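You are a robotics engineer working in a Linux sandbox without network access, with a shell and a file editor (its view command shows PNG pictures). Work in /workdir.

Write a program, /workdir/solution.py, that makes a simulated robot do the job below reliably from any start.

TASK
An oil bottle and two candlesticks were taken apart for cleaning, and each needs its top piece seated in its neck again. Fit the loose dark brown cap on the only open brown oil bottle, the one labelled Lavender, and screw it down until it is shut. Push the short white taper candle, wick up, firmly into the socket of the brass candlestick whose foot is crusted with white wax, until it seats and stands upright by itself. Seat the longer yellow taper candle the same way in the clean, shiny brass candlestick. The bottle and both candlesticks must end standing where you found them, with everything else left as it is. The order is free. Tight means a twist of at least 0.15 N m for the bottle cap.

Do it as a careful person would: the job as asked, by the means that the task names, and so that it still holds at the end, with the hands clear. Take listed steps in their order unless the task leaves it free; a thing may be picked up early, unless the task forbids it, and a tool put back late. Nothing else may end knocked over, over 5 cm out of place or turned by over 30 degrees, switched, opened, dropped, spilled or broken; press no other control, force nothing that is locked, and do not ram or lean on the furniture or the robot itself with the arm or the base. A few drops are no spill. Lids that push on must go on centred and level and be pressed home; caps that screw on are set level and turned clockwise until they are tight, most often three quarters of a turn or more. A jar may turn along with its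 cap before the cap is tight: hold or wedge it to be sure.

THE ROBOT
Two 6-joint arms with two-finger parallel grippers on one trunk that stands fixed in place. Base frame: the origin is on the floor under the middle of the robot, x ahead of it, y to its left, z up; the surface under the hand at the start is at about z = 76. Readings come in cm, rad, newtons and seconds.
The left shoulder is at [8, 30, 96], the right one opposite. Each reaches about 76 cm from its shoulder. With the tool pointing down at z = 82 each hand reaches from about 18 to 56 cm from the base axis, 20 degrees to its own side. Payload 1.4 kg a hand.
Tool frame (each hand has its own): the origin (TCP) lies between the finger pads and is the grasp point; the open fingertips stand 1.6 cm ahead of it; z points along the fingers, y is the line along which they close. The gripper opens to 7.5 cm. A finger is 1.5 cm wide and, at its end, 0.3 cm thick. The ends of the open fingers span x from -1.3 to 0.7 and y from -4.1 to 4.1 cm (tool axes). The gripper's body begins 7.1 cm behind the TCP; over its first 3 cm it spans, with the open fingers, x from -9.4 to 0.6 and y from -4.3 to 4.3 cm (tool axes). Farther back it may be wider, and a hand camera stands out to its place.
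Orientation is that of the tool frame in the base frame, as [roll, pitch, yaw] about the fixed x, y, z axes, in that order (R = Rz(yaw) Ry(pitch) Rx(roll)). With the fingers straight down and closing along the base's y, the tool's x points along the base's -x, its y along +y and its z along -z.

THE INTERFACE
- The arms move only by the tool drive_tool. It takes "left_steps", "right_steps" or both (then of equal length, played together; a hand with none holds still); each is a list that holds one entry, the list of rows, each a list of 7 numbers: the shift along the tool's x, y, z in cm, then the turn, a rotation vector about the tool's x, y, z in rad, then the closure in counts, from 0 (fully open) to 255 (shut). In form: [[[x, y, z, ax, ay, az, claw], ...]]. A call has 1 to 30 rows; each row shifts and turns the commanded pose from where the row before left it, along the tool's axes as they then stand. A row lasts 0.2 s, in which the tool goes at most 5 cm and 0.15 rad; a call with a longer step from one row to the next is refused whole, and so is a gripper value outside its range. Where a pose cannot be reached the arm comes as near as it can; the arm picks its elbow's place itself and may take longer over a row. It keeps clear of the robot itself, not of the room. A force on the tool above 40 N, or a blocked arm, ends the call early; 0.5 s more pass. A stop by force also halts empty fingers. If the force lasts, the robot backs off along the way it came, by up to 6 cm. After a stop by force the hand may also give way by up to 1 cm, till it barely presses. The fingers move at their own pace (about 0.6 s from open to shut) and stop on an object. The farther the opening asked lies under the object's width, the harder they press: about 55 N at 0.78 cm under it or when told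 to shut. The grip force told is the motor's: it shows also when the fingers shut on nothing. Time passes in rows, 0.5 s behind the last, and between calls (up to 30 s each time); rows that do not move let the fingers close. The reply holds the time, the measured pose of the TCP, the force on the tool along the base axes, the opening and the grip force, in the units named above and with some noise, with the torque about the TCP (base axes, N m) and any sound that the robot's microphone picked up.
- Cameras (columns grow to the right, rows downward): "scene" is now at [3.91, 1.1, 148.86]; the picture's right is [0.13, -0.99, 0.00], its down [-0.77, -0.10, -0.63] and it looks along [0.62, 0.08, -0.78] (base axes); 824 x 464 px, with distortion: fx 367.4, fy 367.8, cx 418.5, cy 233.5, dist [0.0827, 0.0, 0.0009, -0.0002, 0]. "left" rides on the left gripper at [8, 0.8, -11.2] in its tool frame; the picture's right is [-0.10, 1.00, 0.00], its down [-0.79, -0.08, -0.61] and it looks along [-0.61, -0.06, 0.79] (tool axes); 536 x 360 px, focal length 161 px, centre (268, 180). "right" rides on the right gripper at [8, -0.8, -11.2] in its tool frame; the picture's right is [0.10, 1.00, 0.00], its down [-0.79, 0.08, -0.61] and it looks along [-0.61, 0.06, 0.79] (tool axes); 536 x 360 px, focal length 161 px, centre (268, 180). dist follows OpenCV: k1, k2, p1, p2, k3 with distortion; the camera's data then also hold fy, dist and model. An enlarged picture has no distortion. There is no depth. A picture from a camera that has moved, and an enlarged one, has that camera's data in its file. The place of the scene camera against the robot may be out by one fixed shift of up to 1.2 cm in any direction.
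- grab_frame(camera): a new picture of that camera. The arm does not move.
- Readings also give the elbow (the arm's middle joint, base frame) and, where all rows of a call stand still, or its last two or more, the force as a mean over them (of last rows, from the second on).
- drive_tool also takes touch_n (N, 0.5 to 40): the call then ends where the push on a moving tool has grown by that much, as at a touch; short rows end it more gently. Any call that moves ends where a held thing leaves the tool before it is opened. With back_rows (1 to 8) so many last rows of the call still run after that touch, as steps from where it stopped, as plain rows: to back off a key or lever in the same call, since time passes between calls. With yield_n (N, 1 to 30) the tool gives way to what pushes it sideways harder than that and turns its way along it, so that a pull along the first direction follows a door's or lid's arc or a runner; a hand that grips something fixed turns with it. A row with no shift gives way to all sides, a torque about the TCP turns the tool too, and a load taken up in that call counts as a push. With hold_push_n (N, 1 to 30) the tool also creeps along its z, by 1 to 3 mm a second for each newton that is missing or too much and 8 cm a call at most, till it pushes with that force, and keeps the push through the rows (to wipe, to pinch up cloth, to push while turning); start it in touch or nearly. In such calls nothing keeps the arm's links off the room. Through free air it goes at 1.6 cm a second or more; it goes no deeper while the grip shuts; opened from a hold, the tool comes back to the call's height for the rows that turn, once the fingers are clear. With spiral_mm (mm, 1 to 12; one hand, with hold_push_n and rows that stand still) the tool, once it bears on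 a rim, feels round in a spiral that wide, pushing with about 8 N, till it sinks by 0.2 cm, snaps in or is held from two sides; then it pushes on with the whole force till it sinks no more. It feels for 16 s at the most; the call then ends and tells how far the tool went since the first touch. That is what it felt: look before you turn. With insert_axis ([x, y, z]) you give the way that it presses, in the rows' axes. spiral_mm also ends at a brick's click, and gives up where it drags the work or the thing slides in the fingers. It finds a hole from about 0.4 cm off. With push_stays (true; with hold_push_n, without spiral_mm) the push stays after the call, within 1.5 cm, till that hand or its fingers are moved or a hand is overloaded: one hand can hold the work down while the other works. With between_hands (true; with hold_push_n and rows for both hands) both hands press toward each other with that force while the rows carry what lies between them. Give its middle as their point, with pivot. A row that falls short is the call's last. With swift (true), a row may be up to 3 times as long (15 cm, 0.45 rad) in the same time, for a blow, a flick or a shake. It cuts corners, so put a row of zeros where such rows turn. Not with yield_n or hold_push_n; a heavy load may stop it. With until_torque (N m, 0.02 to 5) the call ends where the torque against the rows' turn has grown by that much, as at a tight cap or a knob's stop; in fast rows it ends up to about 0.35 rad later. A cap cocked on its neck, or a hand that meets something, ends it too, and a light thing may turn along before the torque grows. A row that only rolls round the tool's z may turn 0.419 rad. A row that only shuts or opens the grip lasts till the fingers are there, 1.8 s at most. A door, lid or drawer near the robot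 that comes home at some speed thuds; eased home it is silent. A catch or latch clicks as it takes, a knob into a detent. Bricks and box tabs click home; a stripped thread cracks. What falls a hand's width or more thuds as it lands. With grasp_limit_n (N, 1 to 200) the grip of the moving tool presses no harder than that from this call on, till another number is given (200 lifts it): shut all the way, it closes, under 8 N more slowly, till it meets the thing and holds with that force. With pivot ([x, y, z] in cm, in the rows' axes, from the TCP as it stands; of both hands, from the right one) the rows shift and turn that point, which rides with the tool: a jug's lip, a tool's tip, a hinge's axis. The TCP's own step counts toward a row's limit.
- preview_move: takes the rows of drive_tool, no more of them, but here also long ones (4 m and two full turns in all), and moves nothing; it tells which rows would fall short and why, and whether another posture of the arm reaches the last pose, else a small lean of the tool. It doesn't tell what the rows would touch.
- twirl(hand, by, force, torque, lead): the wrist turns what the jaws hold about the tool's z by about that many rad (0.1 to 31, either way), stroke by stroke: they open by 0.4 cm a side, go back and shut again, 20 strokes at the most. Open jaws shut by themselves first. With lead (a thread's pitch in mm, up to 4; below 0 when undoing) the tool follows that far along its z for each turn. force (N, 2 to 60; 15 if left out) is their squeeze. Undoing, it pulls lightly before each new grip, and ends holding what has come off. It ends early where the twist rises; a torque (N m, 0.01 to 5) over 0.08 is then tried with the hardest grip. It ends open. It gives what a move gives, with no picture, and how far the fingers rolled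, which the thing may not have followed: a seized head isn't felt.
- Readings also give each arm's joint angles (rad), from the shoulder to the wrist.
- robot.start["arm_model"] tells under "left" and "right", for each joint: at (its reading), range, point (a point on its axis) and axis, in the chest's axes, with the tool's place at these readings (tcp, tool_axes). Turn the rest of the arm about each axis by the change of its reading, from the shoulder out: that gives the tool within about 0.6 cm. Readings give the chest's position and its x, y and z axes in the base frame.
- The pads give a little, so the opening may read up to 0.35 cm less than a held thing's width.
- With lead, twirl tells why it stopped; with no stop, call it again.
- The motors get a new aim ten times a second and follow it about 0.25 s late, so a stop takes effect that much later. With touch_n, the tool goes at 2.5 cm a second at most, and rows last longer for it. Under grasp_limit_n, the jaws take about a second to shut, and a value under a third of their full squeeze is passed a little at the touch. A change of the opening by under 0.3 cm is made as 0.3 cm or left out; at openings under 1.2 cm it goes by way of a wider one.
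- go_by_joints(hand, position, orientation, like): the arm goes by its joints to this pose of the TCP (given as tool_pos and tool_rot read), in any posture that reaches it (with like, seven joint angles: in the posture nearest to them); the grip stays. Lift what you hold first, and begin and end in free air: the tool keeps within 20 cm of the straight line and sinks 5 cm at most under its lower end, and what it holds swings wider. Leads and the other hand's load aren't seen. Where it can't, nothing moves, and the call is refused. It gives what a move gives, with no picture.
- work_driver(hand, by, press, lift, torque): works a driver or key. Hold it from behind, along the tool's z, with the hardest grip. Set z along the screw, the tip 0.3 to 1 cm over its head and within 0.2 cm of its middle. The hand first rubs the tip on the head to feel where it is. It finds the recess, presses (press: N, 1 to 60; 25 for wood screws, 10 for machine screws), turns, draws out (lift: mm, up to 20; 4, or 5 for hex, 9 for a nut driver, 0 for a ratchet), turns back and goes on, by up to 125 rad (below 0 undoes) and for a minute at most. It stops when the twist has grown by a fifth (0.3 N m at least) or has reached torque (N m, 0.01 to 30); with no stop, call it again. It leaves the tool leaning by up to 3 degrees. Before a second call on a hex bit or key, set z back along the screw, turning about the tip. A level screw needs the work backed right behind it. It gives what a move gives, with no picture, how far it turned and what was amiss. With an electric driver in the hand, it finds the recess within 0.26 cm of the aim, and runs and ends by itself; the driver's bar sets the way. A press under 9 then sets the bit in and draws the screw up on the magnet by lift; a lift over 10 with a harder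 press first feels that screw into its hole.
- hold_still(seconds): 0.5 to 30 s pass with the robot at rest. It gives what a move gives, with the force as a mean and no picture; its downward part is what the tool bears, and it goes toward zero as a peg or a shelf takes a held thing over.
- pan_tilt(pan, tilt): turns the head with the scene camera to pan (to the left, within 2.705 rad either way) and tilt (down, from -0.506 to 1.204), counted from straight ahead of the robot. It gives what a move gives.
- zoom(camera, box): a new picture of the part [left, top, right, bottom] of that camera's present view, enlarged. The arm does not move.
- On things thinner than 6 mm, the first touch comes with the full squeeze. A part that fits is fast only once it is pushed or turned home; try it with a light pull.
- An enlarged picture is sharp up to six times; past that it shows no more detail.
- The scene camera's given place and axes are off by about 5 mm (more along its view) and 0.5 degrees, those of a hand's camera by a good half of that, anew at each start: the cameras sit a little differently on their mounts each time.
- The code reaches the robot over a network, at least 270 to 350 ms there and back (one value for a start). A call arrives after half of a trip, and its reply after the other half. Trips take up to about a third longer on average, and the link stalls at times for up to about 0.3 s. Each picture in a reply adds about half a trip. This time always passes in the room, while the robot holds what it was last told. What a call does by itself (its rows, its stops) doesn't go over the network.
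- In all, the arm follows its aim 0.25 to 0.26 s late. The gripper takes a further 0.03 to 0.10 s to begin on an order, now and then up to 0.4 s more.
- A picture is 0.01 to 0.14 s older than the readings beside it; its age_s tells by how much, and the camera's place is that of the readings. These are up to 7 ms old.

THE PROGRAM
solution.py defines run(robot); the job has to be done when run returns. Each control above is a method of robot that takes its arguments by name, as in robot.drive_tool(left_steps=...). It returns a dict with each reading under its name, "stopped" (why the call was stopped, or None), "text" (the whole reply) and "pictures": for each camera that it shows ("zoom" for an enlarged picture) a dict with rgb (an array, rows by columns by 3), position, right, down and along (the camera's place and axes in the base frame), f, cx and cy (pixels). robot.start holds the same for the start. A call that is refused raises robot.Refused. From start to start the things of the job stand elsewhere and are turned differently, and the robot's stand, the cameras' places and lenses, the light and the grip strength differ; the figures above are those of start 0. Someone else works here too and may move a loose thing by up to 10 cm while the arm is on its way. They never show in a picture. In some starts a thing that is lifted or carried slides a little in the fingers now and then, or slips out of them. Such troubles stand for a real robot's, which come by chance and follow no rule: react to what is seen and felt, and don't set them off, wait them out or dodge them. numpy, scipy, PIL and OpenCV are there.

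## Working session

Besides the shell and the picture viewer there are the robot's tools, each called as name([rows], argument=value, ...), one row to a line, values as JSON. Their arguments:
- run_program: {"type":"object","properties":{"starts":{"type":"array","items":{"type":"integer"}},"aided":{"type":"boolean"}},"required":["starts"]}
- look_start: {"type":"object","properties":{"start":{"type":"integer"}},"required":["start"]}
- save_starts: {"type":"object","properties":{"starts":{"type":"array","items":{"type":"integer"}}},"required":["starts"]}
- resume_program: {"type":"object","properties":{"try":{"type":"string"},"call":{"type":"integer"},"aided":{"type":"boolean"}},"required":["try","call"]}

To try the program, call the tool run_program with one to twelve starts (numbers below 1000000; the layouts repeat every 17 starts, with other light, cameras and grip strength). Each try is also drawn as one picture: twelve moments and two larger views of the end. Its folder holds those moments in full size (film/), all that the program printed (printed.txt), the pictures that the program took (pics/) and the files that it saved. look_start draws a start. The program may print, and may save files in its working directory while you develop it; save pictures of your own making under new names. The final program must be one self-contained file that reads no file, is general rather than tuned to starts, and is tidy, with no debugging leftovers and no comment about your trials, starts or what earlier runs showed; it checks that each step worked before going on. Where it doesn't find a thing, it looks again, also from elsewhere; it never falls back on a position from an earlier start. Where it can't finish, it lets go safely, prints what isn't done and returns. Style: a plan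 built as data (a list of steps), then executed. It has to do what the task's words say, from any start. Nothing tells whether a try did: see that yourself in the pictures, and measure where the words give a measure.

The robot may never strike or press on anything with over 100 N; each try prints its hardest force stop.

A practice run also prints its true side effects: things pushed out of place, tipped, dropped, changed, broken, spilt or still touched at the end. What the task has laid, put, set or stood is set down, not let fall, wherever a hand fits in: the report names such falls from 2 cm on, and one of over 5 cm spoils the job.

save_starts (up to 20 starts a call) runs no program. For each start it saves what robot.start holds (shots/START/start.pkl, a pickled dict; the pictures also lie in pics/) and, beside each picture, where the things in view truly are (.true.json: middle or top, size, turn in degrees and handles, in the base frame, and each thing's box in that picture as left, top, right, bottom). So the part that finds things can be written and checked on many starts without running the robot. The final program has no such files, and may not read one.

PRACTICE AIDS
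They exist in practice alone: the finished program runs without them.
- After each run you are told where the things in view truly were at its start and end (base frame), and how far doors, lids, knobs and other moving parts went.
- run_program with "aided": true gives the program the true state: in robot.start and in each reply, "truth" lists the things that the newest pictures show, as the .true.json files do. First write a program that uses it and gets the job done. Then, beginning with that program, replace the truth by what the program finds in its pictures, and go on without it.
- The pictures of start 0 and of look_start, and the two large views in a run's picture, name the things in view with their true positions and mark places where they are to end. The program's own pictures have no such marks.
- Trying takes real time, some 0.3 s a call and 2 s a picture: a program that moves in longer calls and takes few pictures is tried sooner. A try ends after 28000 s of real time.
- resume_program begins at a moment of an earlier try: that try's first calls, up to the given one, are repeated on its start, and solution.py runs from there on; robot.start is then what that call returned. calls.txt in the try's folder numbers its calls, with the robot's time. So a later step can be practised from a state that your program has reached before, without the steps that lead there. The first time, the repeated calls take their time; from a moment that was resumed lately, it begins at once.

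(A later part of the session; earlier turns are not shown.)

```bash
cd /workdir && cat p3_job.py
```

```text
# ---------------------------------------------------------------- room to move

FINGER_BALLS = np.array([(0, 1.3, 0.3), (0, 0, 0.5), (-1.4, 0, 0.4), (0, -2, 0.7), (-1.6, -2, 0.7),
                         (-3.1, -2, 0.7), (-0.4, -4.4, 1.1), (-2.8, -4.4, 1.1), (-5.1, -4.4, 1.1),
                         (-0.6, -6.3, 1.2), (-4.4, -6.3, 1.2), (-8.3, -6.3, 1.2)])  # x, z, radius
HAND_BALLS = np.array([(x, y, -8.8, 1.9) for x in (-7.8, -4.4, -1) for y in (-3.2, 0, 3.2)]
                      + [(-4.4, 0, -12.5, 3.5), (4, 0, -11.5, 1.2), (8, 0, -11.2, 2.0)])


def arm_balls(arm, q, opening, load=()):
    """Spheres around the fingers, hand, forearm and load at these joint angles."""
    elbow, end, wrist, R = arm.chain(q)
    x, z, r = FINGER_BALLS.T
    balls = np.vstack([np.c_[x, sign * (opening / 2 + r), z, r] for sign in (-1, 1)]
                      + [HAND_BALLS, *load])
    balls[:, :3] = wrist + (TCP_FROM_WRIST + balls[:, :3]) @ R.T
    links = np.vstack([wrist, np.linspace(end, elbow, 6)])
    return np.vstack([balls, np.c_[links, np.full(len(links), 4.2)]])


def gap(balls, others):
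    """The least distance between two sets of spheres."""
    apart = np.linalg.norm(balls[:, None, :3] - others[:, :3], axis=-1)
    return (apart - balls[:, None, 3] - others[:, 3]).min()


def swung(start, end):
    """The shortest rotation that takes one direction to another."""
    normal = np.cross(start, end)
    return turned(normal * np.arctan2(np.linalg.norm(normal), start @ end)
                  / (np.linalg.norm(normal) + 1e-12))


def placing(thing, height, point, axis, spin=None):
    """The holder's pose that puts the thing's point at this height there, along that axis."""
    arm = thing.holder
    R = arm.R if spin is None else spin
    R = swung(R @ thing.where[1], axis) @ R
    return point - R @ (thing.where[0] + height * thing.where[1]), R


# ---------------------------------------------------------------- the job

# How far above each thing's foot the TCP grips it.
NECK_GRIP, BODY_GRIP, CAP_GRIP, TURN_GRIP, CANDLE_GRIP = 7.9, 1.5, 1.95, 1.6, 4.7
NECK_WIDTH, BODY_WIDTH, CAP_WIDTH, CANDLE_WIDTH = 1.85, 3.3, 2.6, 1.95  # as the fingers read them
CAP_PITCH = rad(76)  # puts the wrist on the cap's axis
SEAT_PITCHES = rad([32, 26, 20, 14])  # of the hand that holds a candle upright
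CAP_LOOSE, CAP_SHUT = 6.8, 6.4  # the cap's rim above the bottle's foot
BOTTLE_TOP = BOTTLE.part(3.5, 8)
SOCKET_FLOOR = CANDLESTICK.height - 2.2
TIGHT_AT_ONCE, TIGHT_TWICE = 0.35, 0.25  # N m, in one reading or in two that follow each other
RETRIES = 5

Step = namedtuple("Step", "what action done")
Part = namedtuple("Part", "name steps retreat")

# A piece comes leaning, so that its low edge catches first and centres it as it slides; then it
# is set straight. hover: the height from which the two are first looked at; moves: (forward, up,
# share of the lean, rows) for its foot; piece and base: what the hand's camera sees of the two;
# slack: how ill the piece's width tells its distance.
Hook = namedtuple("Hook", "lean hover moves piece base slack")
CAP_HOOK = Hook(rad(-14), 2.5, [(-0.4, 0.9, 1, 0), (-0.4, -0.3, 1, 4), (0.85, -0.4, 1, 5),
                                (0.8, -0.8, -0.2, 7), (0, -1.5, 0, 6)], CAP, BOTTLE_TOP, 0)
CANDLE_HOOK = Hook(rad(12), 3.5, [(-0.8, 0.9, 1, 0), (-0.8, -0.35, 1, 5), (0.3, -0.55, 1, 6),
                                  (0.2, -0.9, 0, 6), (-0.1, -1.3, 0, 3)], None, CANDLESTICK, 0.5)
NUDGES = (0, 0.35, -0.35, 0, 0.7, -0.7)  # along the line of sight, for one try after another


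class Job:
    """What is known of the things, and the steps that act on them."""

    def __init__(self, robot):
        self.body = Body(robot)
        self.eyes = Eyes(self.body)
        self.arms = self.body.left, self.body.right
        self.bottle, self.cap = Thing("oil bottle", BOTTLE), Thing("cap", CAP)
        self.white = Thing("white candle", taper(8.5, "white"))
        self.yellow = Thing("yellow candle", taper(13, "yellow"))
        self.waxy = Thing("waxy candlestick", CANDLESTICK)
        self.shiny = Thing("shiny candlestick", CANDLESTICK)
        self.things = [self.bottle, self.cap, self.white, self.yellow, self.waxy, self.shiny]
        self.unsure, self.fitted, self.checked = set(self.things), set(), set()
        self.capper = self.keeper = self.keeping = None
        self.table_reaches = np.inf
        self.tight = False

    # ------------------------------------------------------------ moving about

    def other(self, arm):
        return self.arms[arm is self.arms[0]]

    def held(self, arm):
        return [thing for thing in self.things if thing.holder is arm]

    def load(self, arm):
        """Spheres around what the arm holds, in its tool's axes."""
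        balls = [thing.balls() for thing in self.held(arm)]
        return [np.c_[(b[:, :3] - arm.p) @ arm.R, b[:, 3]] for b in balls]

    def obstacles(self, arm, but=None):
        other = self.other(arm)
        return np.vstack([arm_balls(other, other.q, other.opening)]
                         + [thing.balls() for thing in self.things
                            if thing.where and thing.holder is not arm and thing is not but])

    @staticmethod
    def room(arm, q, obstacles, opening, load=()):
        balls = arm_balls(arm, q, opening, load)
        bulky = balls[balls[:, 3] > 0.6]
        return min(gap(balls, obstacles), (bulky[:, 2] - bulky[:, 3]).min() - TABLE + 0.5)

    def travel(self, arm, p, R, speed=14.0):
        """Swings the arm to a pose by the first way that keeps clear of everything."""
        goal = arm.reachable(arm.joints(p, R))
        obstacles, load = self.obstacles(arm), self.load(arm)

        def room(path):
            return min(self.room(arm, q, obstacles, arm.opening, load) for q in path)

        def aside(p, R, up, back):
            q = arm.joints(p + up * UP - back * unit(at_height(p - arm.base, 0)), R)
            return np.clip(q, JOINT_LOW + 0.1, JOINT_HIGH - 0.1)

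        ways = [[]]
        for up, back in ((4, 0), (3, 7), (9, 0), (9, 9), (16, 4), (16, 14)):
            first, last = aside(arm.p, arm.R, up, back), aside(p, R, up, back)
            ways += [[first], [last], [first, last]]
        wanted, paths = min(2.5, room([arm.q, goal])) - 0.3, []
        for way in ways:
            stops = [arm.q, *way, goal]
            paths.append([q for a, b in zip(stops, stops[1:]) for q in arm.swing_path(a, b, speed)])
            if room(paths[-1]) >= wanted:
                break
        path = max(paths, key=room)
        if room(path) < min(wanted, 0.3):
            raise Trouble(f"the {arm.side} arm has no clear way to {np.round(p, 1)}")
        arm.follow(path)

    @staticmethod
    def parking(arm):
        heading = rad(50) * arm.sign
        return at_height(arm.base + 32 * level(heading), TABLE + 22), attitude(heading, rad(70))

    def park(self, *arms):
        """Takes empty hands out to their sides, out of the head's view of the things."""
        for arm in arms:
            p, R = self.parking(arm)
            if not self.held(arm) and np.linalg.norm(arm.p - p) > 3:
                self.travel(arm, p, R, 20)

    # ------------------------------------------------------------ taking and leaving

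    def grip_cost(self, arm, p, R, opening, obstacles):
        """What speaks against a grip: joints near their limits, and things in the way."""
        qs = [arm.joints(at, R) for at in (p, p - 6 * R[:, 2], p + 3 * UP)]
        leeway = min(map(arm.leeway, qs))
        if leeway < 0.1:
            return np.inf
        room = min(self.room(arm, q, obstacles, opening) for q in qs)
        return 20 * max(0, 0.25 - leeway) + 5 * max(0, 1.5 - room) + (50 if room < 0 else 0)

    def upright_grip(self, arm, thing, height, steepest, opening):
        """The best attitude for taking a standing thing from above."""
        p, obstacles = thing.at(height), self.obstacles(arm, but=thing)
        options = [((steepest - pitch) / 10 + abs(turn) / 15,
                    attitude(heading_of(p - arm.base) + rad(turn), rad(pitch)))
                   for pitch in range(steepest, 29, -5) for turn in (0, -15, 15, -30, 30, -50, 50)]
        cost, R = min(((cost + self.grip_cost(arm, p, R, opening, obstacles), R)
                       for cost, R in options), key=lambda option: option[0])
        if cost > 50:
            raise Trouble(f"there is no way to take the {thing.name}")
        return R

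    def close_in(self, arm, thing, grip, opening, standoff=6.0):
        """Brings the open fingers around a thing by sight; grip() gives the pose for its place."""
        arm.fingers(opening)
        p, R = grip()
        self.travel(arm, p - standoff * R[:, 2], R)
        self.eyes.look(arm, thing, doubt(2.4, 4), STILL_THERE if thing.holder else FOUND)
        p, R = grip()
        arm.follow(arm.line_path(arm.q, p - 0.6 * standoff * R[:, 2], R)
                   + arm.line_path(arm.joints(p - 0.6 * standoff * R[:, 2], R), p, R, 5))
        self.eyes.look(arm, thing, doubt(0.4, 3))
        p, R = grip()
        if np.linalg.norm(p - arm.p) > 0.15:
            arm.line(p, R, speed=3)

    @staticmethod
    def shut_on(arm, thing, force, width):
        if abs(arm.fingers(0, force) - width) > 0.45:
            raise Trouble(f"the fingers shut to {arm.opening:.1f} cm, not on the {thing.name}")

    def pick_up(self, arm, thing, grip, opening, force, width):
        self.close_in(arm, thing, grip, opening)
        self.shut_on(arm, thing, force, width)
        stays = thing is self.bottle and thing.home
        thing.home = thing.home[0] if stays else thing.at(0), thing.axis, arm.R
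        thing.pass_to(arm)
        arm.line(arm.p + 3 * UP, speed=5)
        self.still_held(thing)

    @staticmethod
    def still_held(thing):
        if thing.holder.opening < 1:
            raise Trouble(f"the {thing.name} has slipped from the fingers")

    def let_go(self, arm, opening, back=6.0):
        """Opens the fingers and draws the hand back along them."""
        for thing in self.held(arm):
            thing.pass_to(None)
        arm.fingers(opening)
        arm.line(arm.p - back * arm.R[:, 2], arm.R, speed=6)

    def set_down(self, thing, foot, axis, R, look=None):
        """Lowers a held thing until the table bears it, and lets go."""
        arm = thing.holder
        self.travel(arm, *placing(thing, 0, foot + 2.5 * UP, axis, R), speed=10)
        self.still_held(thing)
        if look:
            with suppress(Trouble):
                look()
        for depth in (0.4, 0.8, 1.2):
            arm.line(*placing(thing, 0, foot - depth * UP, axis, R), speed=3, free=False)
            if arm.p[2] - arm.aim()[0][2] > 0.25:
                break
        self.let_go(arm, arm.opening + 2.8)

    # ------------------------------------------------------------ finding

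    def need(self, *things):
        """Makes sure of where these things are, and of what else may have been moved."""
        if self.unsure.isdisjoint(things):
            return
        self.park(*self.arms)
        self.eyes.turn_head(0, 0.98)
        for thing in self.things:
            if thing.where and thing in self.unsure:
                with suppress(Trouble):
                    thing.rest()
                    self.eyes.look(None, thing, ON_TABLE, FOUND)
                    self.unsure.remove(thing)
        for arm in self.lookouts():
            if self.unsure:
                self.search(arm)
            if self.unsure.isdisjoint(things):
                self.park(*self.arms)
                return
        missing = " and the ".join(thing.name for thing in things if thing in self.unsure)
        raise Trouble(f"the {missing} could not be found")

    def lookouts(self):
        """Aims one camera after another at the table: the head's, then each free hand's."""
        yield None
        for pan, tilt in ((0.3, 0.9), (-0.3, 1.1)):
            self.eyes.turn_head(pan, tilt)
            yield None
        for arm in self.arms:
            if not self.held(arm):
                self.travel(arm, np.array([42, 18 * arm.sign, TABLE + 27]),
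                            attitude(rad(-15) * arm.sign, rad(85)))
                yield arm
                self.park(arm)

    def search(self, arm):
        """Searches all the table with one camera for the things whose place is not sure."""
        overview, found = self.eyes.overview(arm), {}
        if {self.waxy, self.shiny} & self.unsure:
            sticks = self.eyes.search(arm, overview, CANDLESTICK, count=2)
            for stick, waxy in ((self.waxy, True), (self.shiny, False)):
                alike = [seen for seen in sticks if is_waxy(*seen) == waxy]
                found[stick] = alike if len(alike) == 1 else []
        for thing in (self.bottle, self.cap, self.white, self.yellow):
            if thing in self.unsure:
                found[thing] = self.eyes.search(arm, overview, thing.shape)
        for thing, seen in found.items():
            if seen and thing in self.unsure:
                thing.place(*seen[0][:2])
                self.unsure.remove(thing)
                self.table_reaches = min(self.table_reaches, thing.at(0)[0],
                                         thing.at(thing.shape.height)[0])

    # ------------------------------------------------------------ fitting one thing to another

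    def hook(self, piece, base, way, nudge):
        """Works a held piece onto or into the base's mouth; tells how deep it has gone."""
        arm, spin = piece.holder, piece.holder.aim()[1]
        across = spin[:, 1]

        def pose(forward, up, share):
            ahead = unit(np.cross(across, base.axis))
            foot = base.at(base.shape.height) + (forward + nudge) * ahead + up * base.axis
            return placing(piece, 0, foot, turned(share * way.lean * across) @ base.axis, spin)

        start = np.array(way.moves[0][:3], float)
        arm.line(*pose(start[0], way.hover, 1))
        for in_hand, of_base in ((doubt(0.7, 6), doubt(2, 3)), (doubt(0.12, 2), doubt(0.3, 3))):
            self.still_held(piece)
            picture = self.eyes.picture(arm, [base.at(base.shape.height - 5), piece.at(2.5)], 1.8)
            self.eyes.find(picture, piece, in_hand, part=way.piece, slack=way.slack)
            self.eyes.find(picture, base, of_base, [piece], way.base)
            arm.line(*pose(*start), speed=4)
        arm.settle(0.15, 2)
        paths = []
        for *end, rows in way.moves[1:]:
            paths.append([arm.joints(*pose(*key)) for key in np.linspace(start, end, rows + 1)[1:]])
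            start = end
        for path in paths:
            arm.follow(path, free=False)
        self.still_held(piece)
        return (base.at(base.shape.height) - piece.at(0)) @ base.axis

    # ------------------------------------------------------------ the bottle

    def lift_bottle(self):
        bottle, cap = self.bottle, self.cap
        self.need(bottle, cap)
        arm = self.capper = min(self.arms, key=lambda arm: max(
< truncated lines 321-364 >
... lambda: (cap.at(CAP_GRIP), swung(UP, cap.axis) @ R),
                     5, 45, CAP_WIDTH)

    def fit_cap(self):
        cap, bottle, arm = self.cap, self.bottle, self.capper
        R, above = self.over_bottle(arm.R), self.keeping[0] + 9.5 * UP
        self.travel(arm, *placing(cap, 0, above + [-1, 7 * arm.sign, 0], UP, R))
        self.keep_bottle()
        self.travel(arm, *placing(cap, 0, bottle.at(BOTTLE.height + 3.5), UP, R), speed=8)
        for nudge in NUDGES:
            if (self.hook(cap, bottle, CAP_HOOK, nudge) > 0.6
                    and self.cap_height(arm) < CAP_LOOSE + 0.6):
                cap.pass_to(self.keeper)
                self.fitted.add(cap)
                return
            arm.line(arm.p + 3 * bottle.axis, speed=4)
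        raise Trouble("the cap does not go onto the neck")

    def cap_height(self, arm):
        """Looks at the capped bottle and tells how high the cap's rim is above its foot."""
        cap, bottle = self.cap, self.bottle
        picture = self.eyes.picture(arm, [bottle.at(3), bottle.at(9.3)], 2.2)
        self.eyes.find(picture, cap, doubt(0.6, 4))
        height = (cap.at(0) - bottle.at(0)) @ bottle.axis
        bottle.place(cap.at(0) - height * bottle.axis, bottle.axis)
        self.eyes.find(picture, bottle, doubt(0.1, 2, height=0.6), [cap], BOTTLE_TOP)
        return (cap.at(0) - bottle.at(0)) @ bottle.axis

    def turn_about(self, point, axis, heading, free=True):
        """Turns the capper's hand about an axis through its TCP, to a heading."""
        arm = self.capper
        start = wrapped(heading_of(arm.aim()[1][:, 1]) - np.pi / 2)
        arm.follow([arm.joints(point, swung(UP, axis) @ attitude(h, CAP_PITCH)) for h in
                    np.linspace(start, heading, int(abs(heading - start) / 0.14) + 2)[1:]], free)

    def stroke(self, force):
        """Grips the cap and turns it clockwise, half a turn at most; gives the twist if tight."""
        cap, arm = self.cap, self.capper
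        axis, first = self.bottle.axis, rad(70 if arm.sign > 0 else 118)
        self.turn_about(cap.at(TURN_GRIP), axis, first)
        self.eyes.look(arm, cap, doubt(0.7, 4))
        point = cap.at(TURN_GRIP)
        arm.line(point, speed=3)
        self.shut_on(arm, cap, force, CAP_WIDTH)
        twists = [0]
        for heading in first - np.linspace(0, rad(188), 11)[1:]:
            self.turn_about(point - 0.3 * axis, axis, heading, free=False)
            twists.append((arm.torque - self.keeper.torque) @ axis / 2)
            tight = twists[-1] > TIGHT_AT_ONCE or min(twists[-2:]) > TIGHT_TWICE
            if tight or arm.opening < CAP_WIDTH - 0.25:
                break
        arm.fingers(4.4)
        return twists[-1] if tight else None

    def screw_cap(self):
        cap, bottle, arm = self.cap, self.bottle, self.capper
        R = self.over_bottle(attitude(0, CAP_PITCH))
        if arm.opening > 3:
            self.keep_bottle()
            self.close_in(arm, cap, lambda: (cap.at(TURN_GRIP), swung(UP, bottle.axis) @ R), 4.4, 4)
        arm.fingers(4.4)
        for force in (35, 35, 35, 45, 45, 55):
            twist = self.stroke(force)
            if twist:
                self.turn_about(cap.at(TURN_GRIP), bottle.axis, heading_of(R[:, 1]) - np.pi / 2)
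                self.tight = self.cap_height(arm) < CAP_SHUT + 0.3
                break
        if not self.tight:
            raise Trouble("the cap does not screw down tight")
        print(f"The cap is down and takes a twist of {twist:.2f} N m.")
        arm.line(arm.p - 4 * arm.R[:, 2])

    def take_back(self):
        bottle, cap, arm, keeper = self.bottle, self.cap, self.capper, self.keeper
        self.keep_bottle()
        R = self.over_bottle(bottle.home[2])
        if self.tight:
            thing, height, width = cap, TURN_GRIP, CAP_WIDTH
        elif cap in self.fitted:  # a loose cap would come off, so the fingers reach past it
            thing, height, width = cap, -1.9, BODY_WIDTH
        else:
            thing, height, width = bottle, NECK_GRIP, NECK_WIDTH
        self.close_in(arm, thing, lambda: (thing.at(height), swung(UP, bottle.axis) @ R), 5.5, 4)
        self.shut_on(arm, thing, 200, width)
        for thing in self.held(keeper):
            thing.pass_to(arm)
        self.let_go(keeper, 7.5, back=8)
        self.park(keeper)

    def put_back(self):
        bottle, arm = self.bottle, self.capper
        self.set_down(bottle, *bottle.home, look=partial(self.cap_height, arm)
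                      if self.cap in self.fitted else None)

    def check_bottle(self):
        bottle, cap = self.bottle, self.cap
        self.park(*self.arms)
        self.eyes.turn_head(0, 0.98)
        bottle.place(at_height(bottle.home[0], TABLE), UP)
        picture = self.eyes.picture(None, [bottle.at(0), bottle.at(9)], 5)
        self.eyes.find(picture, bottle, ON_TABLE, part=BOTTLE.part(0, 6.3))
        cap.place(bottle.at(CAP_SHUT), UP)
        self.eyes.find(picture, cap, doubt(0.2, 2))
        self.checked.add(bottle)

    # ------------------------------------------------------------ the candles

    def arm_for(self, candle, stick):
        self.need(candle, stick)
        return candle.holder or min(self.arms, key=lambda arm: sum(
            np.linalg.norm(thing.middle - arm.base) for thing in (candle, stick)))

    @staticmethod
    def seat_pitch(arm, stick):
        """The steepest pitch at which the hand reaches over the candlestick with some to spare."""
        heading = heading_of(stick.at(0) - arm.base)
        p = stick.at(CANDLESTICK.height + CANDLE_HOOK.hover + CANDLE_GRIP) + 2.5 * level(heading)
        for pitch in SEAT_PITCHES:
            if arm.leeway(arm.joints(p, attitude(heading, pitch + CANDLE_HOOK.lean))) > 0.1:
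                break
        return pitch

    def raising_grip(self, arm, stick, foot, axis):
        """The grip on a lying candle from which the wrist can stand it wick up."""
        return (foot + CANDLE_GRIP * axis + 0.75 * UP,
                attitude(heading_of(axis), self.seat_pitch(arm, stick) + np.pi / 2))

    def lies_ready(self, candle, stick):
        if candle.holder or candle in self.fitted:
            return True
        arm = self.arm_for(candle, stick)
        return self.grip_cost(arm, *self.raising_grip(arm, stick, candle.at(0), candle.axis), 5,
                              self.obstacles(arm, but=candle)) < 6

    def best_lie(self, arm, candle, stick):
        """A grip on the candle and a free place where it can be laid ready for raising."""
        obstacles, half = self.obstacles(arm, but=candle), candle.shape.height / 2
        wick = heading_of(candle.axis)
        grips = [((90 - pitch) / 10 + abs(along) + self.grip_cost(
                      arm, candle.at(half + along) + 0.75 * UP,
                      attitude(wick + flip, rad(pitch)), 4.5, obstacles), along, flip, rad(pitch))
                 for pitch in (90, 80, 70, 60, 50) for flip in (0, np.pi) for along in (0, -2, 2)]
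        places = []
        for x, y, heading in product((4, 7, 10), (0, -5, 5, -10, 10),
                                     (85, -85, 70, -70, 100, -100)):
            middle = np.array([self.table_reaches + x, candle.middle[1] + y, candle.middle[2]])
            axis = level(rad(heading))
            body = np.array([np.r_[middle + h * axis, 1.1] for h in np.linspace(-half, half, 9)])
            p, R = self.raising_grip(arm, stick, middle - half * axis, axis)
            cost = self.grip_cost(arm, p, R, 5, obstacles)
            cost += 3 * max(0, 3.5 - gap(body, obstacles)) + abs(x - 7) / 6 + abs(y) / 5
            places.append((cost + abs(abs(heading) - 85) / 30, middle, axis))
        options = []
        for (cost, along, flip, pitch), (more, middle, axis) in product(
                sorted(grips)[:8], sorted(places, key=lambda place: place[0])[:16]):
            p, R = middle + along * axis + 0.75 * UP, attitude(heading_of(axis) + flip, pitch)
            options.append((cost + more + self.grip_cost(arm, p, R, 4.5, obstacles),
                            along, flip, pitch, middle, axis, R))
        cost, *best = min(options, key=lambda option: option[0])
        if cost > 50:
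            raise Trouble(f"there is no way to turn the {candle.name}")
        return best

    def turn_candle(self, candle, stick):
        arm, half = self.arm_for(candle, stick), candle.shape.height / 2
        along, flip, pitch, middle, axis, R = self.best_lie(arm, candle, stick)
        self.pick_up(arm, candle, lambda: (candle.at(half + along) + 0.75 * UP,
                                           attitude(heading_of(candle.axis) + flip, pitch)),
                     4.5, 200, CANDLE_WIDTH)
        foot, lay, _ = candle.home
        self.set_down(candle, at_height(middle, (foot + half * lay)[2]) - half * axis, axis, R)

    def lift_candle(self, candle, stick):
        arm = self.arm_for(candle, stick)
        self.pick_up(arm, candle, lambda: self.raising_grip(arm, stick, candle.at(0), candle.axis),
                     5, 200, CANDLE_WIDTH)

    def seat_candle(self, candle, stick):
        arm = candle.holder
        heading = heading_of(stick.at(0) - arm.base)
        above = stick.at(CANDLESTICK.height + 3.5) - 4 * level(heading)
        R = attitude(heading, self.seat_pitch(arm, stick))
        self.travel(arm, *placing(candle, 0, above, UP, R), speed=12)
        way = CANDLE_HOOK._replace(piece=candle.shape.part(0, 3.3, painted=False))
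        for nudge in NUDGES:
            if self.hook(candle, stick, way, nudge) > 0.6:
                arm.line(*placing(candle, 0, stick.at(SOCKET_FLOOR - 0.2), stick.axis), speed=2,
                         free=False)
                if (candle.at(0) - stick.at(SOCKET_FLOOR)) @ stick.axis < 0.7:
                    break
            arm.line(arm.p + 2.5 * stick.axis, speed=4)
        else:
            raise Trouble(f"the {candle.name} does not go into its socket")
        arm.press(-10 * stick.axis, candle.at(0))
        self.fitted.add(candle)
        self.let_go(arm, 5.5, back=7)

    def check_candle(self, candle, stick):
        self.park(*self.arms)
        self.eyes.turn_head(0, 0.98)
        stick.rest()
        candle.place(stick.at(SOCKET_FLOOR), UP)
        picture = self.eyes.picture(None, [stick.at(5), candle.at(candle.shape.height)], 5)
        with suppress(Trouble):
            self.eyes.find(picture, stick, ON_TABLE, [candle])
            candle.place(stick.at(SOCKET_FLOOR), UP)
            self.eyes.find(picture, candle, doubt(0.15, 3, height=0.8), [stick],
                           candle.shape.part(2.4, candle.shape.height))
            if ((candle.at(0) - stick.at(SOCKET_FLOOR))[2] < 0.8
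                    and candle.axis[2] > np.cos(rad(10))
                    and picture.thread(candle.at(candle.shape.height), candle.axis) > 0.15):
                self.checked |= {candle, stick}
                return
        self.unsure.add(candle)
        self.search(None)
        if candle not in self.unsure:
            self.fitted.remove(candle)
        raise Trouble(f"the {candle.name} is not seen standing wick up in its socket")

    # ------------------------------------------------------------ the plan

    def plan(self):
        """The job's parts: their steps, and the steps that leave things safe if they fail."""
        bottle, cap, fitted, checked = self.bottle, self.cap, self.fitted, self.checked
        put_back = [
            Step("take the bottle back", self.take_back, lambda: bottle.holder is not self.keeper
                 or not bottle.holder),
            Step("put it back", self.put_back, lambda: not bottle.holder)]
        parts = [Part("capping the oil bottle", [
            Step("lift the bottle", self.lift_bottle, lambda: bottle.holder or self.tight),
            Step("hand it over", self.hand_over,
                 lambda: bottle.holder is self.keeper or self.tight),
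            Step("lift the cap", self.lift_cap, lambda: cap.holder or cap in fitted),
            Step("fit the cap", self.fit_cap, lambda: cap in fitted),
            Step("screw it tight", self.screw_cap, lambda: self.tight),
            *put_back,
            Step("check it", self.check_bottle, lambda: bottle in checked)], put_back)]
        for candle, stick in ((self.white, self.waxy), (self.yellow, self.shiny)):
            parts.append(Part(f"seating the {candle.name}", [
                Step("lay it ready", partial(self.turn_candle, candle, stick),
                     partial(self.lies_ready, candle, stick)),
                Step("lift it", partial(self.lift_candle, candle, stick),
                     lambda candle=candle: candle.holder or candle in fitted),
                Step("seat it", partial(self.seat_candle, candle, stick),
                     lambda candle=candle: candle in fitted),
                Step("check it", partial(self.check_candle, candle, stick),
                     lambda candle=candle: candle in checked)], []))
        return parts

    def free_hands(self):
        """Lays down or lets go of all but the bottle, and doubts every loose thing's place."""
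        for arm in self.arms:
            if arm.opening < 1:
                for thing in self.held(arm):
                    thing.holder = thing.where = None
                    if not self.tight:
                        self.fitted.discard(thing)
            if not self.held(arm) and np.linalg.norm(arm.p - self.parking(arm)[0]) > 3:
                with suppress(Trouble):
                    self.let_go(arm, max(arm.opening, 5.5))
        for piece in (self.cap, self.white, self.yellow):
            if piece.holder and piece not in self.fitted:
                with suppress(Trouble):
                    piece.holder.line(piece.holder.p + 3 * UP)
                if piece is self.cap and self.bottle.holder:
                    self.hold_aside()
                self.set_down(piece, *piece.home)
        self.unsure = {thing for thing in self.things
                       if not thing.holder} - self.fitted - self.checked

    def carry_out(self, name, steps):
        """Takes the steps that are not done yet, starting over with free hands after trouble."""
        for _ in range(RETRIES):
            try:
                self.free_hands()
                for step in steps:
                    if not step.done():
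                        print(f"{name}: {step.what}")
                        step.action()
                return True
            except Trouble as trouble:
                print(f"{name}: {trouble}")
        return False


def run(robot):
    job, undone = Job(robot), []
    for part in job.plan():
        if not job.carry_out(part.name, part.steps):
            undone.append(part.name)
            job.carry_out(part.name, part.retreat)
    job.carry_out("clearing the hands", [Step("park", partial(job.park, *job.arms), lambda: False)])
    print("Not done: " + ", ".join(undone) if undone else "All done.")
```

View /workdir/view/end.png

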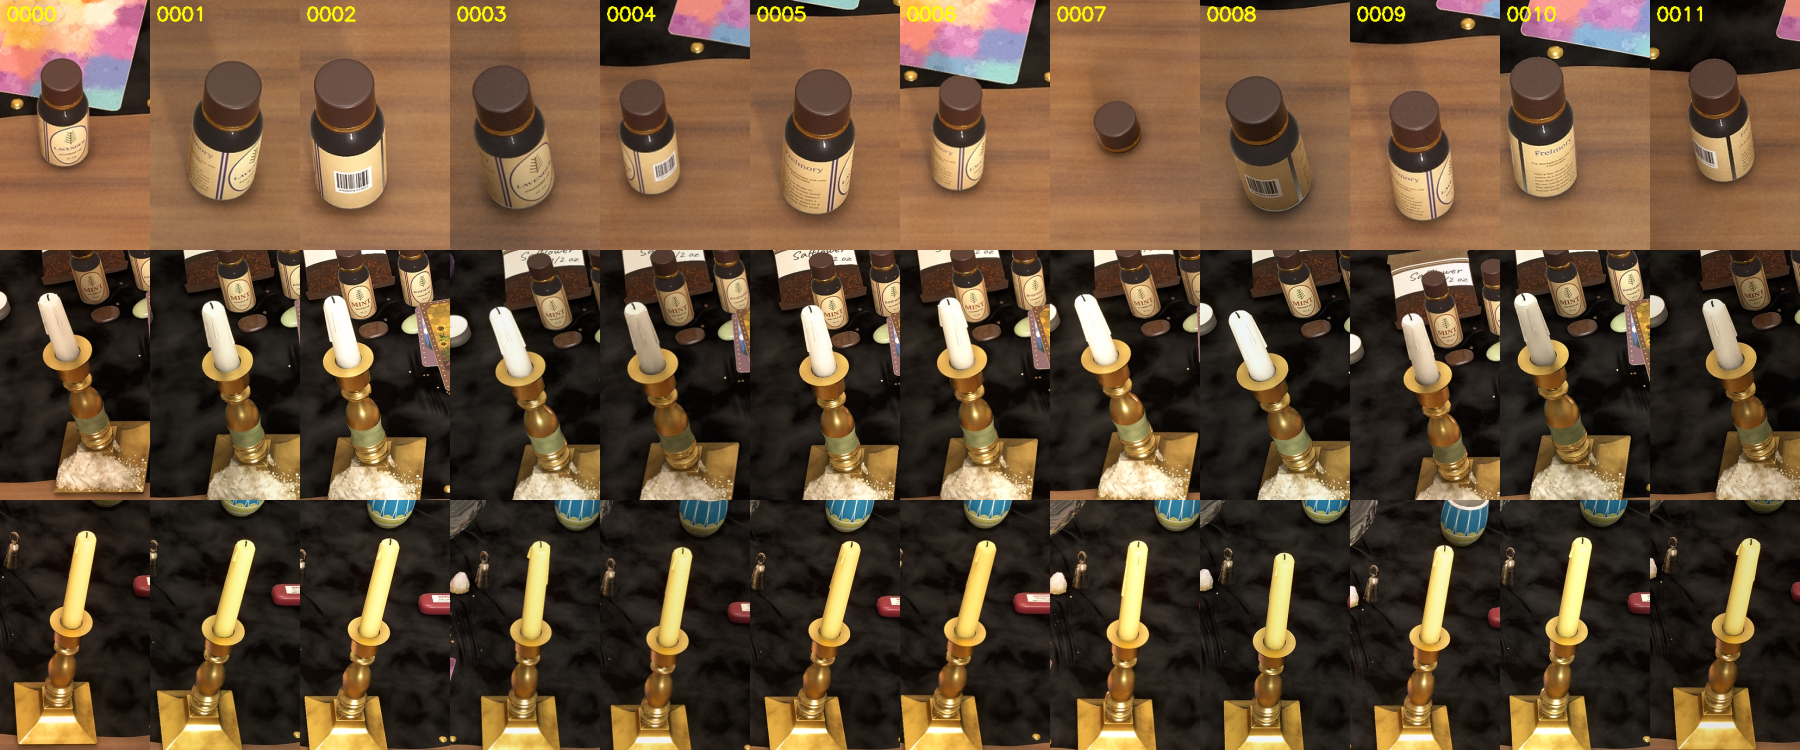

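```bash
cd /workdir && sed -n 316,368p p3_job.py; cat v.py; cat t9.py
```

```text
    def lift_bottle(self):
        bottle, cap = self.bottle, self.cap
        self.need(bottle, cap)
        arm = self.capper = min(self.arms, key=lambda arm: max(
            np.linalg.norm(bottle.at(0) - arm.base), np.linalg.norm(cap.at(0) - arm.base) + 12))
        self.keeper = self.other(arm)
        R = self.upright_grip(arm, bottle, NECK_GRIP, 65, 5.5)
        self.pick_up(arm, bottle, lambda: (bottle.at(NECK_GRIP), swung(UP, bottle.axis) @ R),
                     5.5, 40, NECK_WIDTH)

    def over_bottle(self, R):
        """That attitude, turned to the heading at which the two hands clear each other."""
        return turned((rad(-27) * self.capper.sign - heading_of(R[:, 1]) + np.pi / 2) * UP) @ R

    def hand_over(self):
        bottle, arm, keeper = self.bottle, self.capper, self.keeper
        meeting = np.array([35.4, 16.4 * arm.sign, TABLE + 13.5])
        self.travel(arm, *placing(bottle, BODY_GRIP, meeting, UP, self.over_bottle(bottle.home[2])),
                    speed=10)
        self.still_held(bottle)
        # The two arms' readings disagree a little, so the keeper goes by its own sight.
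        seen, R = copy(bottle), attitude(rad(60) * arm.sign, rad(3))
        self.close_in(keeper, seen, lambda: (seen.at(BODY_GRIP) - 0.5 * R[:, 2],
                                             swung(UP, seen.axis) @ R), 7.5, 7)
        self.shut_on(keeper, bottle, 200, BODY_WIDTH)
        bottle.pass_to(keeper)
        self.keeping = keeper.aim()
        self.let_go(arm, 4.5)

    def hold_aside(self):
        """Takes the bottle out of the way to the cap's place, as upright as it is."""
        sign = self.capper.sign
        self.travel(self.keeper, np.array([38, -20 * sign, TABLE + 21]),
                    turned(rad(-40) * sign * UP) @ self.keeping[1], speed=10)
        self.still_held(self.bottle)

    def keep_bottle(self):
        """Brings the bottle back to where it was handed over."""
        if np.linalg.norm(self.keeper.aim()[0] - self.keeping[0]) > 0.1:
            self.travel(self.keeper, *self.keeping, speed=10)
        self.still_held(self.bottle)

    def lift_cap(self):
        cap, arm = self.cap, self.capper
        self.hold_aside()
        self.need(cap)
        R = self.upright_grip(arm, cap, CAP_GRIP, 75, 5)
        self.pick_up(arm, cap, lambda: (cap.at(CAP_GRIP), swung(UP, cap.axis) @ R),
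                     5, 45, CAP_WIDTH)

    def fit_cap(self):
        cap, bottle, arm = self.cap, self.bottle, self.capper
# offline helpers for the vision
import json,time,glob,os,sys
exec(open('/workdir/p1_motion.py').read()+open('/workdir/p2_vision.py').read())
np.set_printoptions(precision=2,suppress=True,linewidth=190)
GAINS={}
def raw(path):
    d=json.load(open(path.replace('.png','.json')));d['rgb']=cv2.imread(path)[...,::-1];return d
def gain(folder,cam):
    if (folder,cam) not in GAINS:
        d=raw(f'{folder}/000_{cam}.png');GAINS[folder,cam]=Camera(d).balance(d['rgb']).astype(np.float32)
    return GAINS[folder,cam]
def load(path,cam=None,k=None):
    d=raw(path);cam=cam or ('scene' if d['position'][2]>135 else path[-9:-4].strip('_') if '000_' in path else None)
    g=gain(os.path.dirname(path),cam) if cam else np.ones(3)
    if k is not None:d['rgb']=np.minimum(d['rgb']*np.array(k),255).astype(np.uint8);g=g/np.array(k)
    P=Picture(d,g,.41 if d["position"][2]<135 else np.inf);P.raw=d['rgb'];P.path=path;return P
def draw(P,items,k=2,im=None):
    if im is None:im=cv2.resize(P.raw[...,::-1].copy(),None,fx=k,fy=k,interpolation=cv2.INTER_CUBIC)
    for shape,foot,axis,col in items:
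        _,px,n=P.edges(shape,np.array(foot,float),np.array(axis,float),.15)
        for u in px:cv2.circle(im,tuple(np.rint(((u+.5)*k-.5)*8).astype(int).tolist()),8,col,-1,cv2.LINE_AA,3)
    return im
def sheet(ims,cols,path,w=None):
    w=w or ims[0].shape[1];ims=[cv2.resize(i,(w,int(i.shape[0]*w/i.shape[1])),interpolation=cv2.INTER_AREA) for i in ims];h=max(i.shape[0] for i in ims)
    S=np.zeros((h*((len(ims)+cols-1)//cols),w*cols,3),np.uint8)
    for k,i in enumerate(ims):S[k//cols*h:k//cols*h+i.shape[0],k%cols*w:k%cols*w+w]=i
    cv2.imwrite(path,S)
def label(im,t):cv2.putText(im,t,(8,26),0,.8,(0,255,255),2);return im
def tight(P,sh,f,a,others=()):
    _,px,n=P.edges(sh,f,a,.15,others);o,c=P.offsets(px,n,3);return np.mean(c*(np.exp(-o**2/2/.8**2)+.5*np.exp(-o**2/2/2.5**2)))/1.5
def calibrate(make,par,views,steps,doubt=np.array([1,1,1,.06,.06,.06])):
    """views: list of [P,foot0,axis0]"""
    sh=make(**par);poses=[P.locate(sh,f,a,doubt)[1:] for P,f,a in views]
    def ev(par):
        sh=make(**par);new=[P.fit(sh,po,(f,a),doubt)[1:] for (P,f,a),po in zip(views,poses)]
        return np.mean([tight(v[0],sh,*po) for v,po in zip(views,new)]),new
    best,poses=ev(par)
    for k in (1,.5,.25):
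        for name,st in steps.items():
            for sg in (1,-1):
                moved=False
                while True:
                    p2=dict(par);p2[name]=round(par[name]+sg*k*st,3);s,new=ev(p2)
                    if s<=best:break
                    best,poses,par,moved=s,new,p2,True
                if moved:break
        print(round(best,3),par,flush=True)
    return par,poses
import pickle
SH={'oil bottle':BOTTLE,'cap':CAP,'white candle':taper(8.5,'white'),'yellow candle':taper(13,'yellow'),'waxy candlestick':CANDLESTICK,'shiny candlestick':CANDLESTICK}
def recs(run):
    R=pickle.load(open(f'/workdir/runs/{run}/recs.pkl','rb'))
    J=[(p,json.load(open(p))) for p in sorted(glob.glob(f'/workdir/runs/{run}/pics/*zoom.json'))]
    for r in R:
        r['path']=min(J,key=lambda j:np.abs(np.array(j[1]['position'])-r['eye']).sum()+abs(j[1]['f']-r['f'])+(abs(j[1]['cx']-r['centre'][0])+abs(j[1]['cy']-r['centre'][1]) if 'centre' in r else 0))[0].replace('.json','.png')
    for r in R:r.setdefault('cam','scene' if r['eye'][2]>135 else 'right' if r['step']=='hand_over' or r['name'] in('yellow candle','shiny candlestick') and r['eye'][1]<0 else 'left')
    return R
def showrecs(run,ns,out,cols=3,w=536):
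    R=recs(run);ims=[]
    for n in ns:
        rs=[r for r in R if r['n']==n]
        if not rs:continue
        P=load(rs[0]['path'],rs[0]['cam']);im=draw(P,[(SH[r['name']],r['out'][1],r['out'][2],(0,255,0)) for r in rs])
        ims.append(label(im,f"#{n} "+' '.join('%.2f'%r['out'][0] for r in rs)))
    sheet(ims,cols,out,w)

def shp(r):
    s=Shape.__new__(Shape);s.__dict__.update(r['shape']);return s
def oth(r):
    out=[]
    for n,f,a in r['others']:t=Thing(n,SH[n]);t.place(f,a);out.append(t)
    return out
def crop(P,r,im,k=2,m=2.5,lo=0,hi=None,size=300):
    s,f,a=r['out'];hi=hi or SH[r['name']].height;px=P.project(np.array([f+lo*a,f+hi*a]))*k;c=px.mean(0);h=np.abs(px[0]-px[1]).max()/2+m*P.scale(f)*k
    M=np.array([[size/2/h,0,size/2-c[0]*size/2/h],[0,size/2/h,size/2-c[1]*size/2/h]]);return cv2.warpAffine(im,M,(size,size),flags=cv2.INTER_AREA)
from v import *
d='runs/044_start71008/pics/'
c0=Camera(raw(d+'000_right.png'));p0=np.array([39.79,-30.01,88.43]);R0=Rotation.from_euler('xyz',[3.136,0.003,-3.14]).as_matrix()
def tcp(P):
    R=P.axes@(R0.T@c0.axes).T;return P.eye-R@((c0.eye-p0)@R0),R
for n in ('036','039','049','052'):
    p,R=tcp(load(d+n+'_zoom.png','right'));print(n,p,'z',R[:,2],'-x',-R[:,0],'implied grip point',p+(7.5 if n in('036','049') else .5)*R[:,2])
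P=load(d+'036_zoom.png','right');p,R=tcp(P);rng=np.random.default_rng(0);out=[]
for k in range(16):
    ax=unit(UP+rng.normal(0,.02,3));foot=p+7.5*R[:,2]-1.5*UP+rng.normal(0,.25,3)
    s,f,a=P.locate(BOTTLE,foot,ax,doubt(2.4,4));print(round(s,2),foot,'->',f,a);out.append((s,f,a))
s,f,a=min(out,key=lambda o:o[0]);s2,f2,a2=max(out,key=lambda o:o[0])
cv2.imwrite('view/h.png',cv2.resize(draw(P,[(BOTTLE,f,a,(0,0,255)),(BOTTLE,f2,a2,(0,255,0))],2)[250:700,330:730],None,fx=.8,fy=.8))
```

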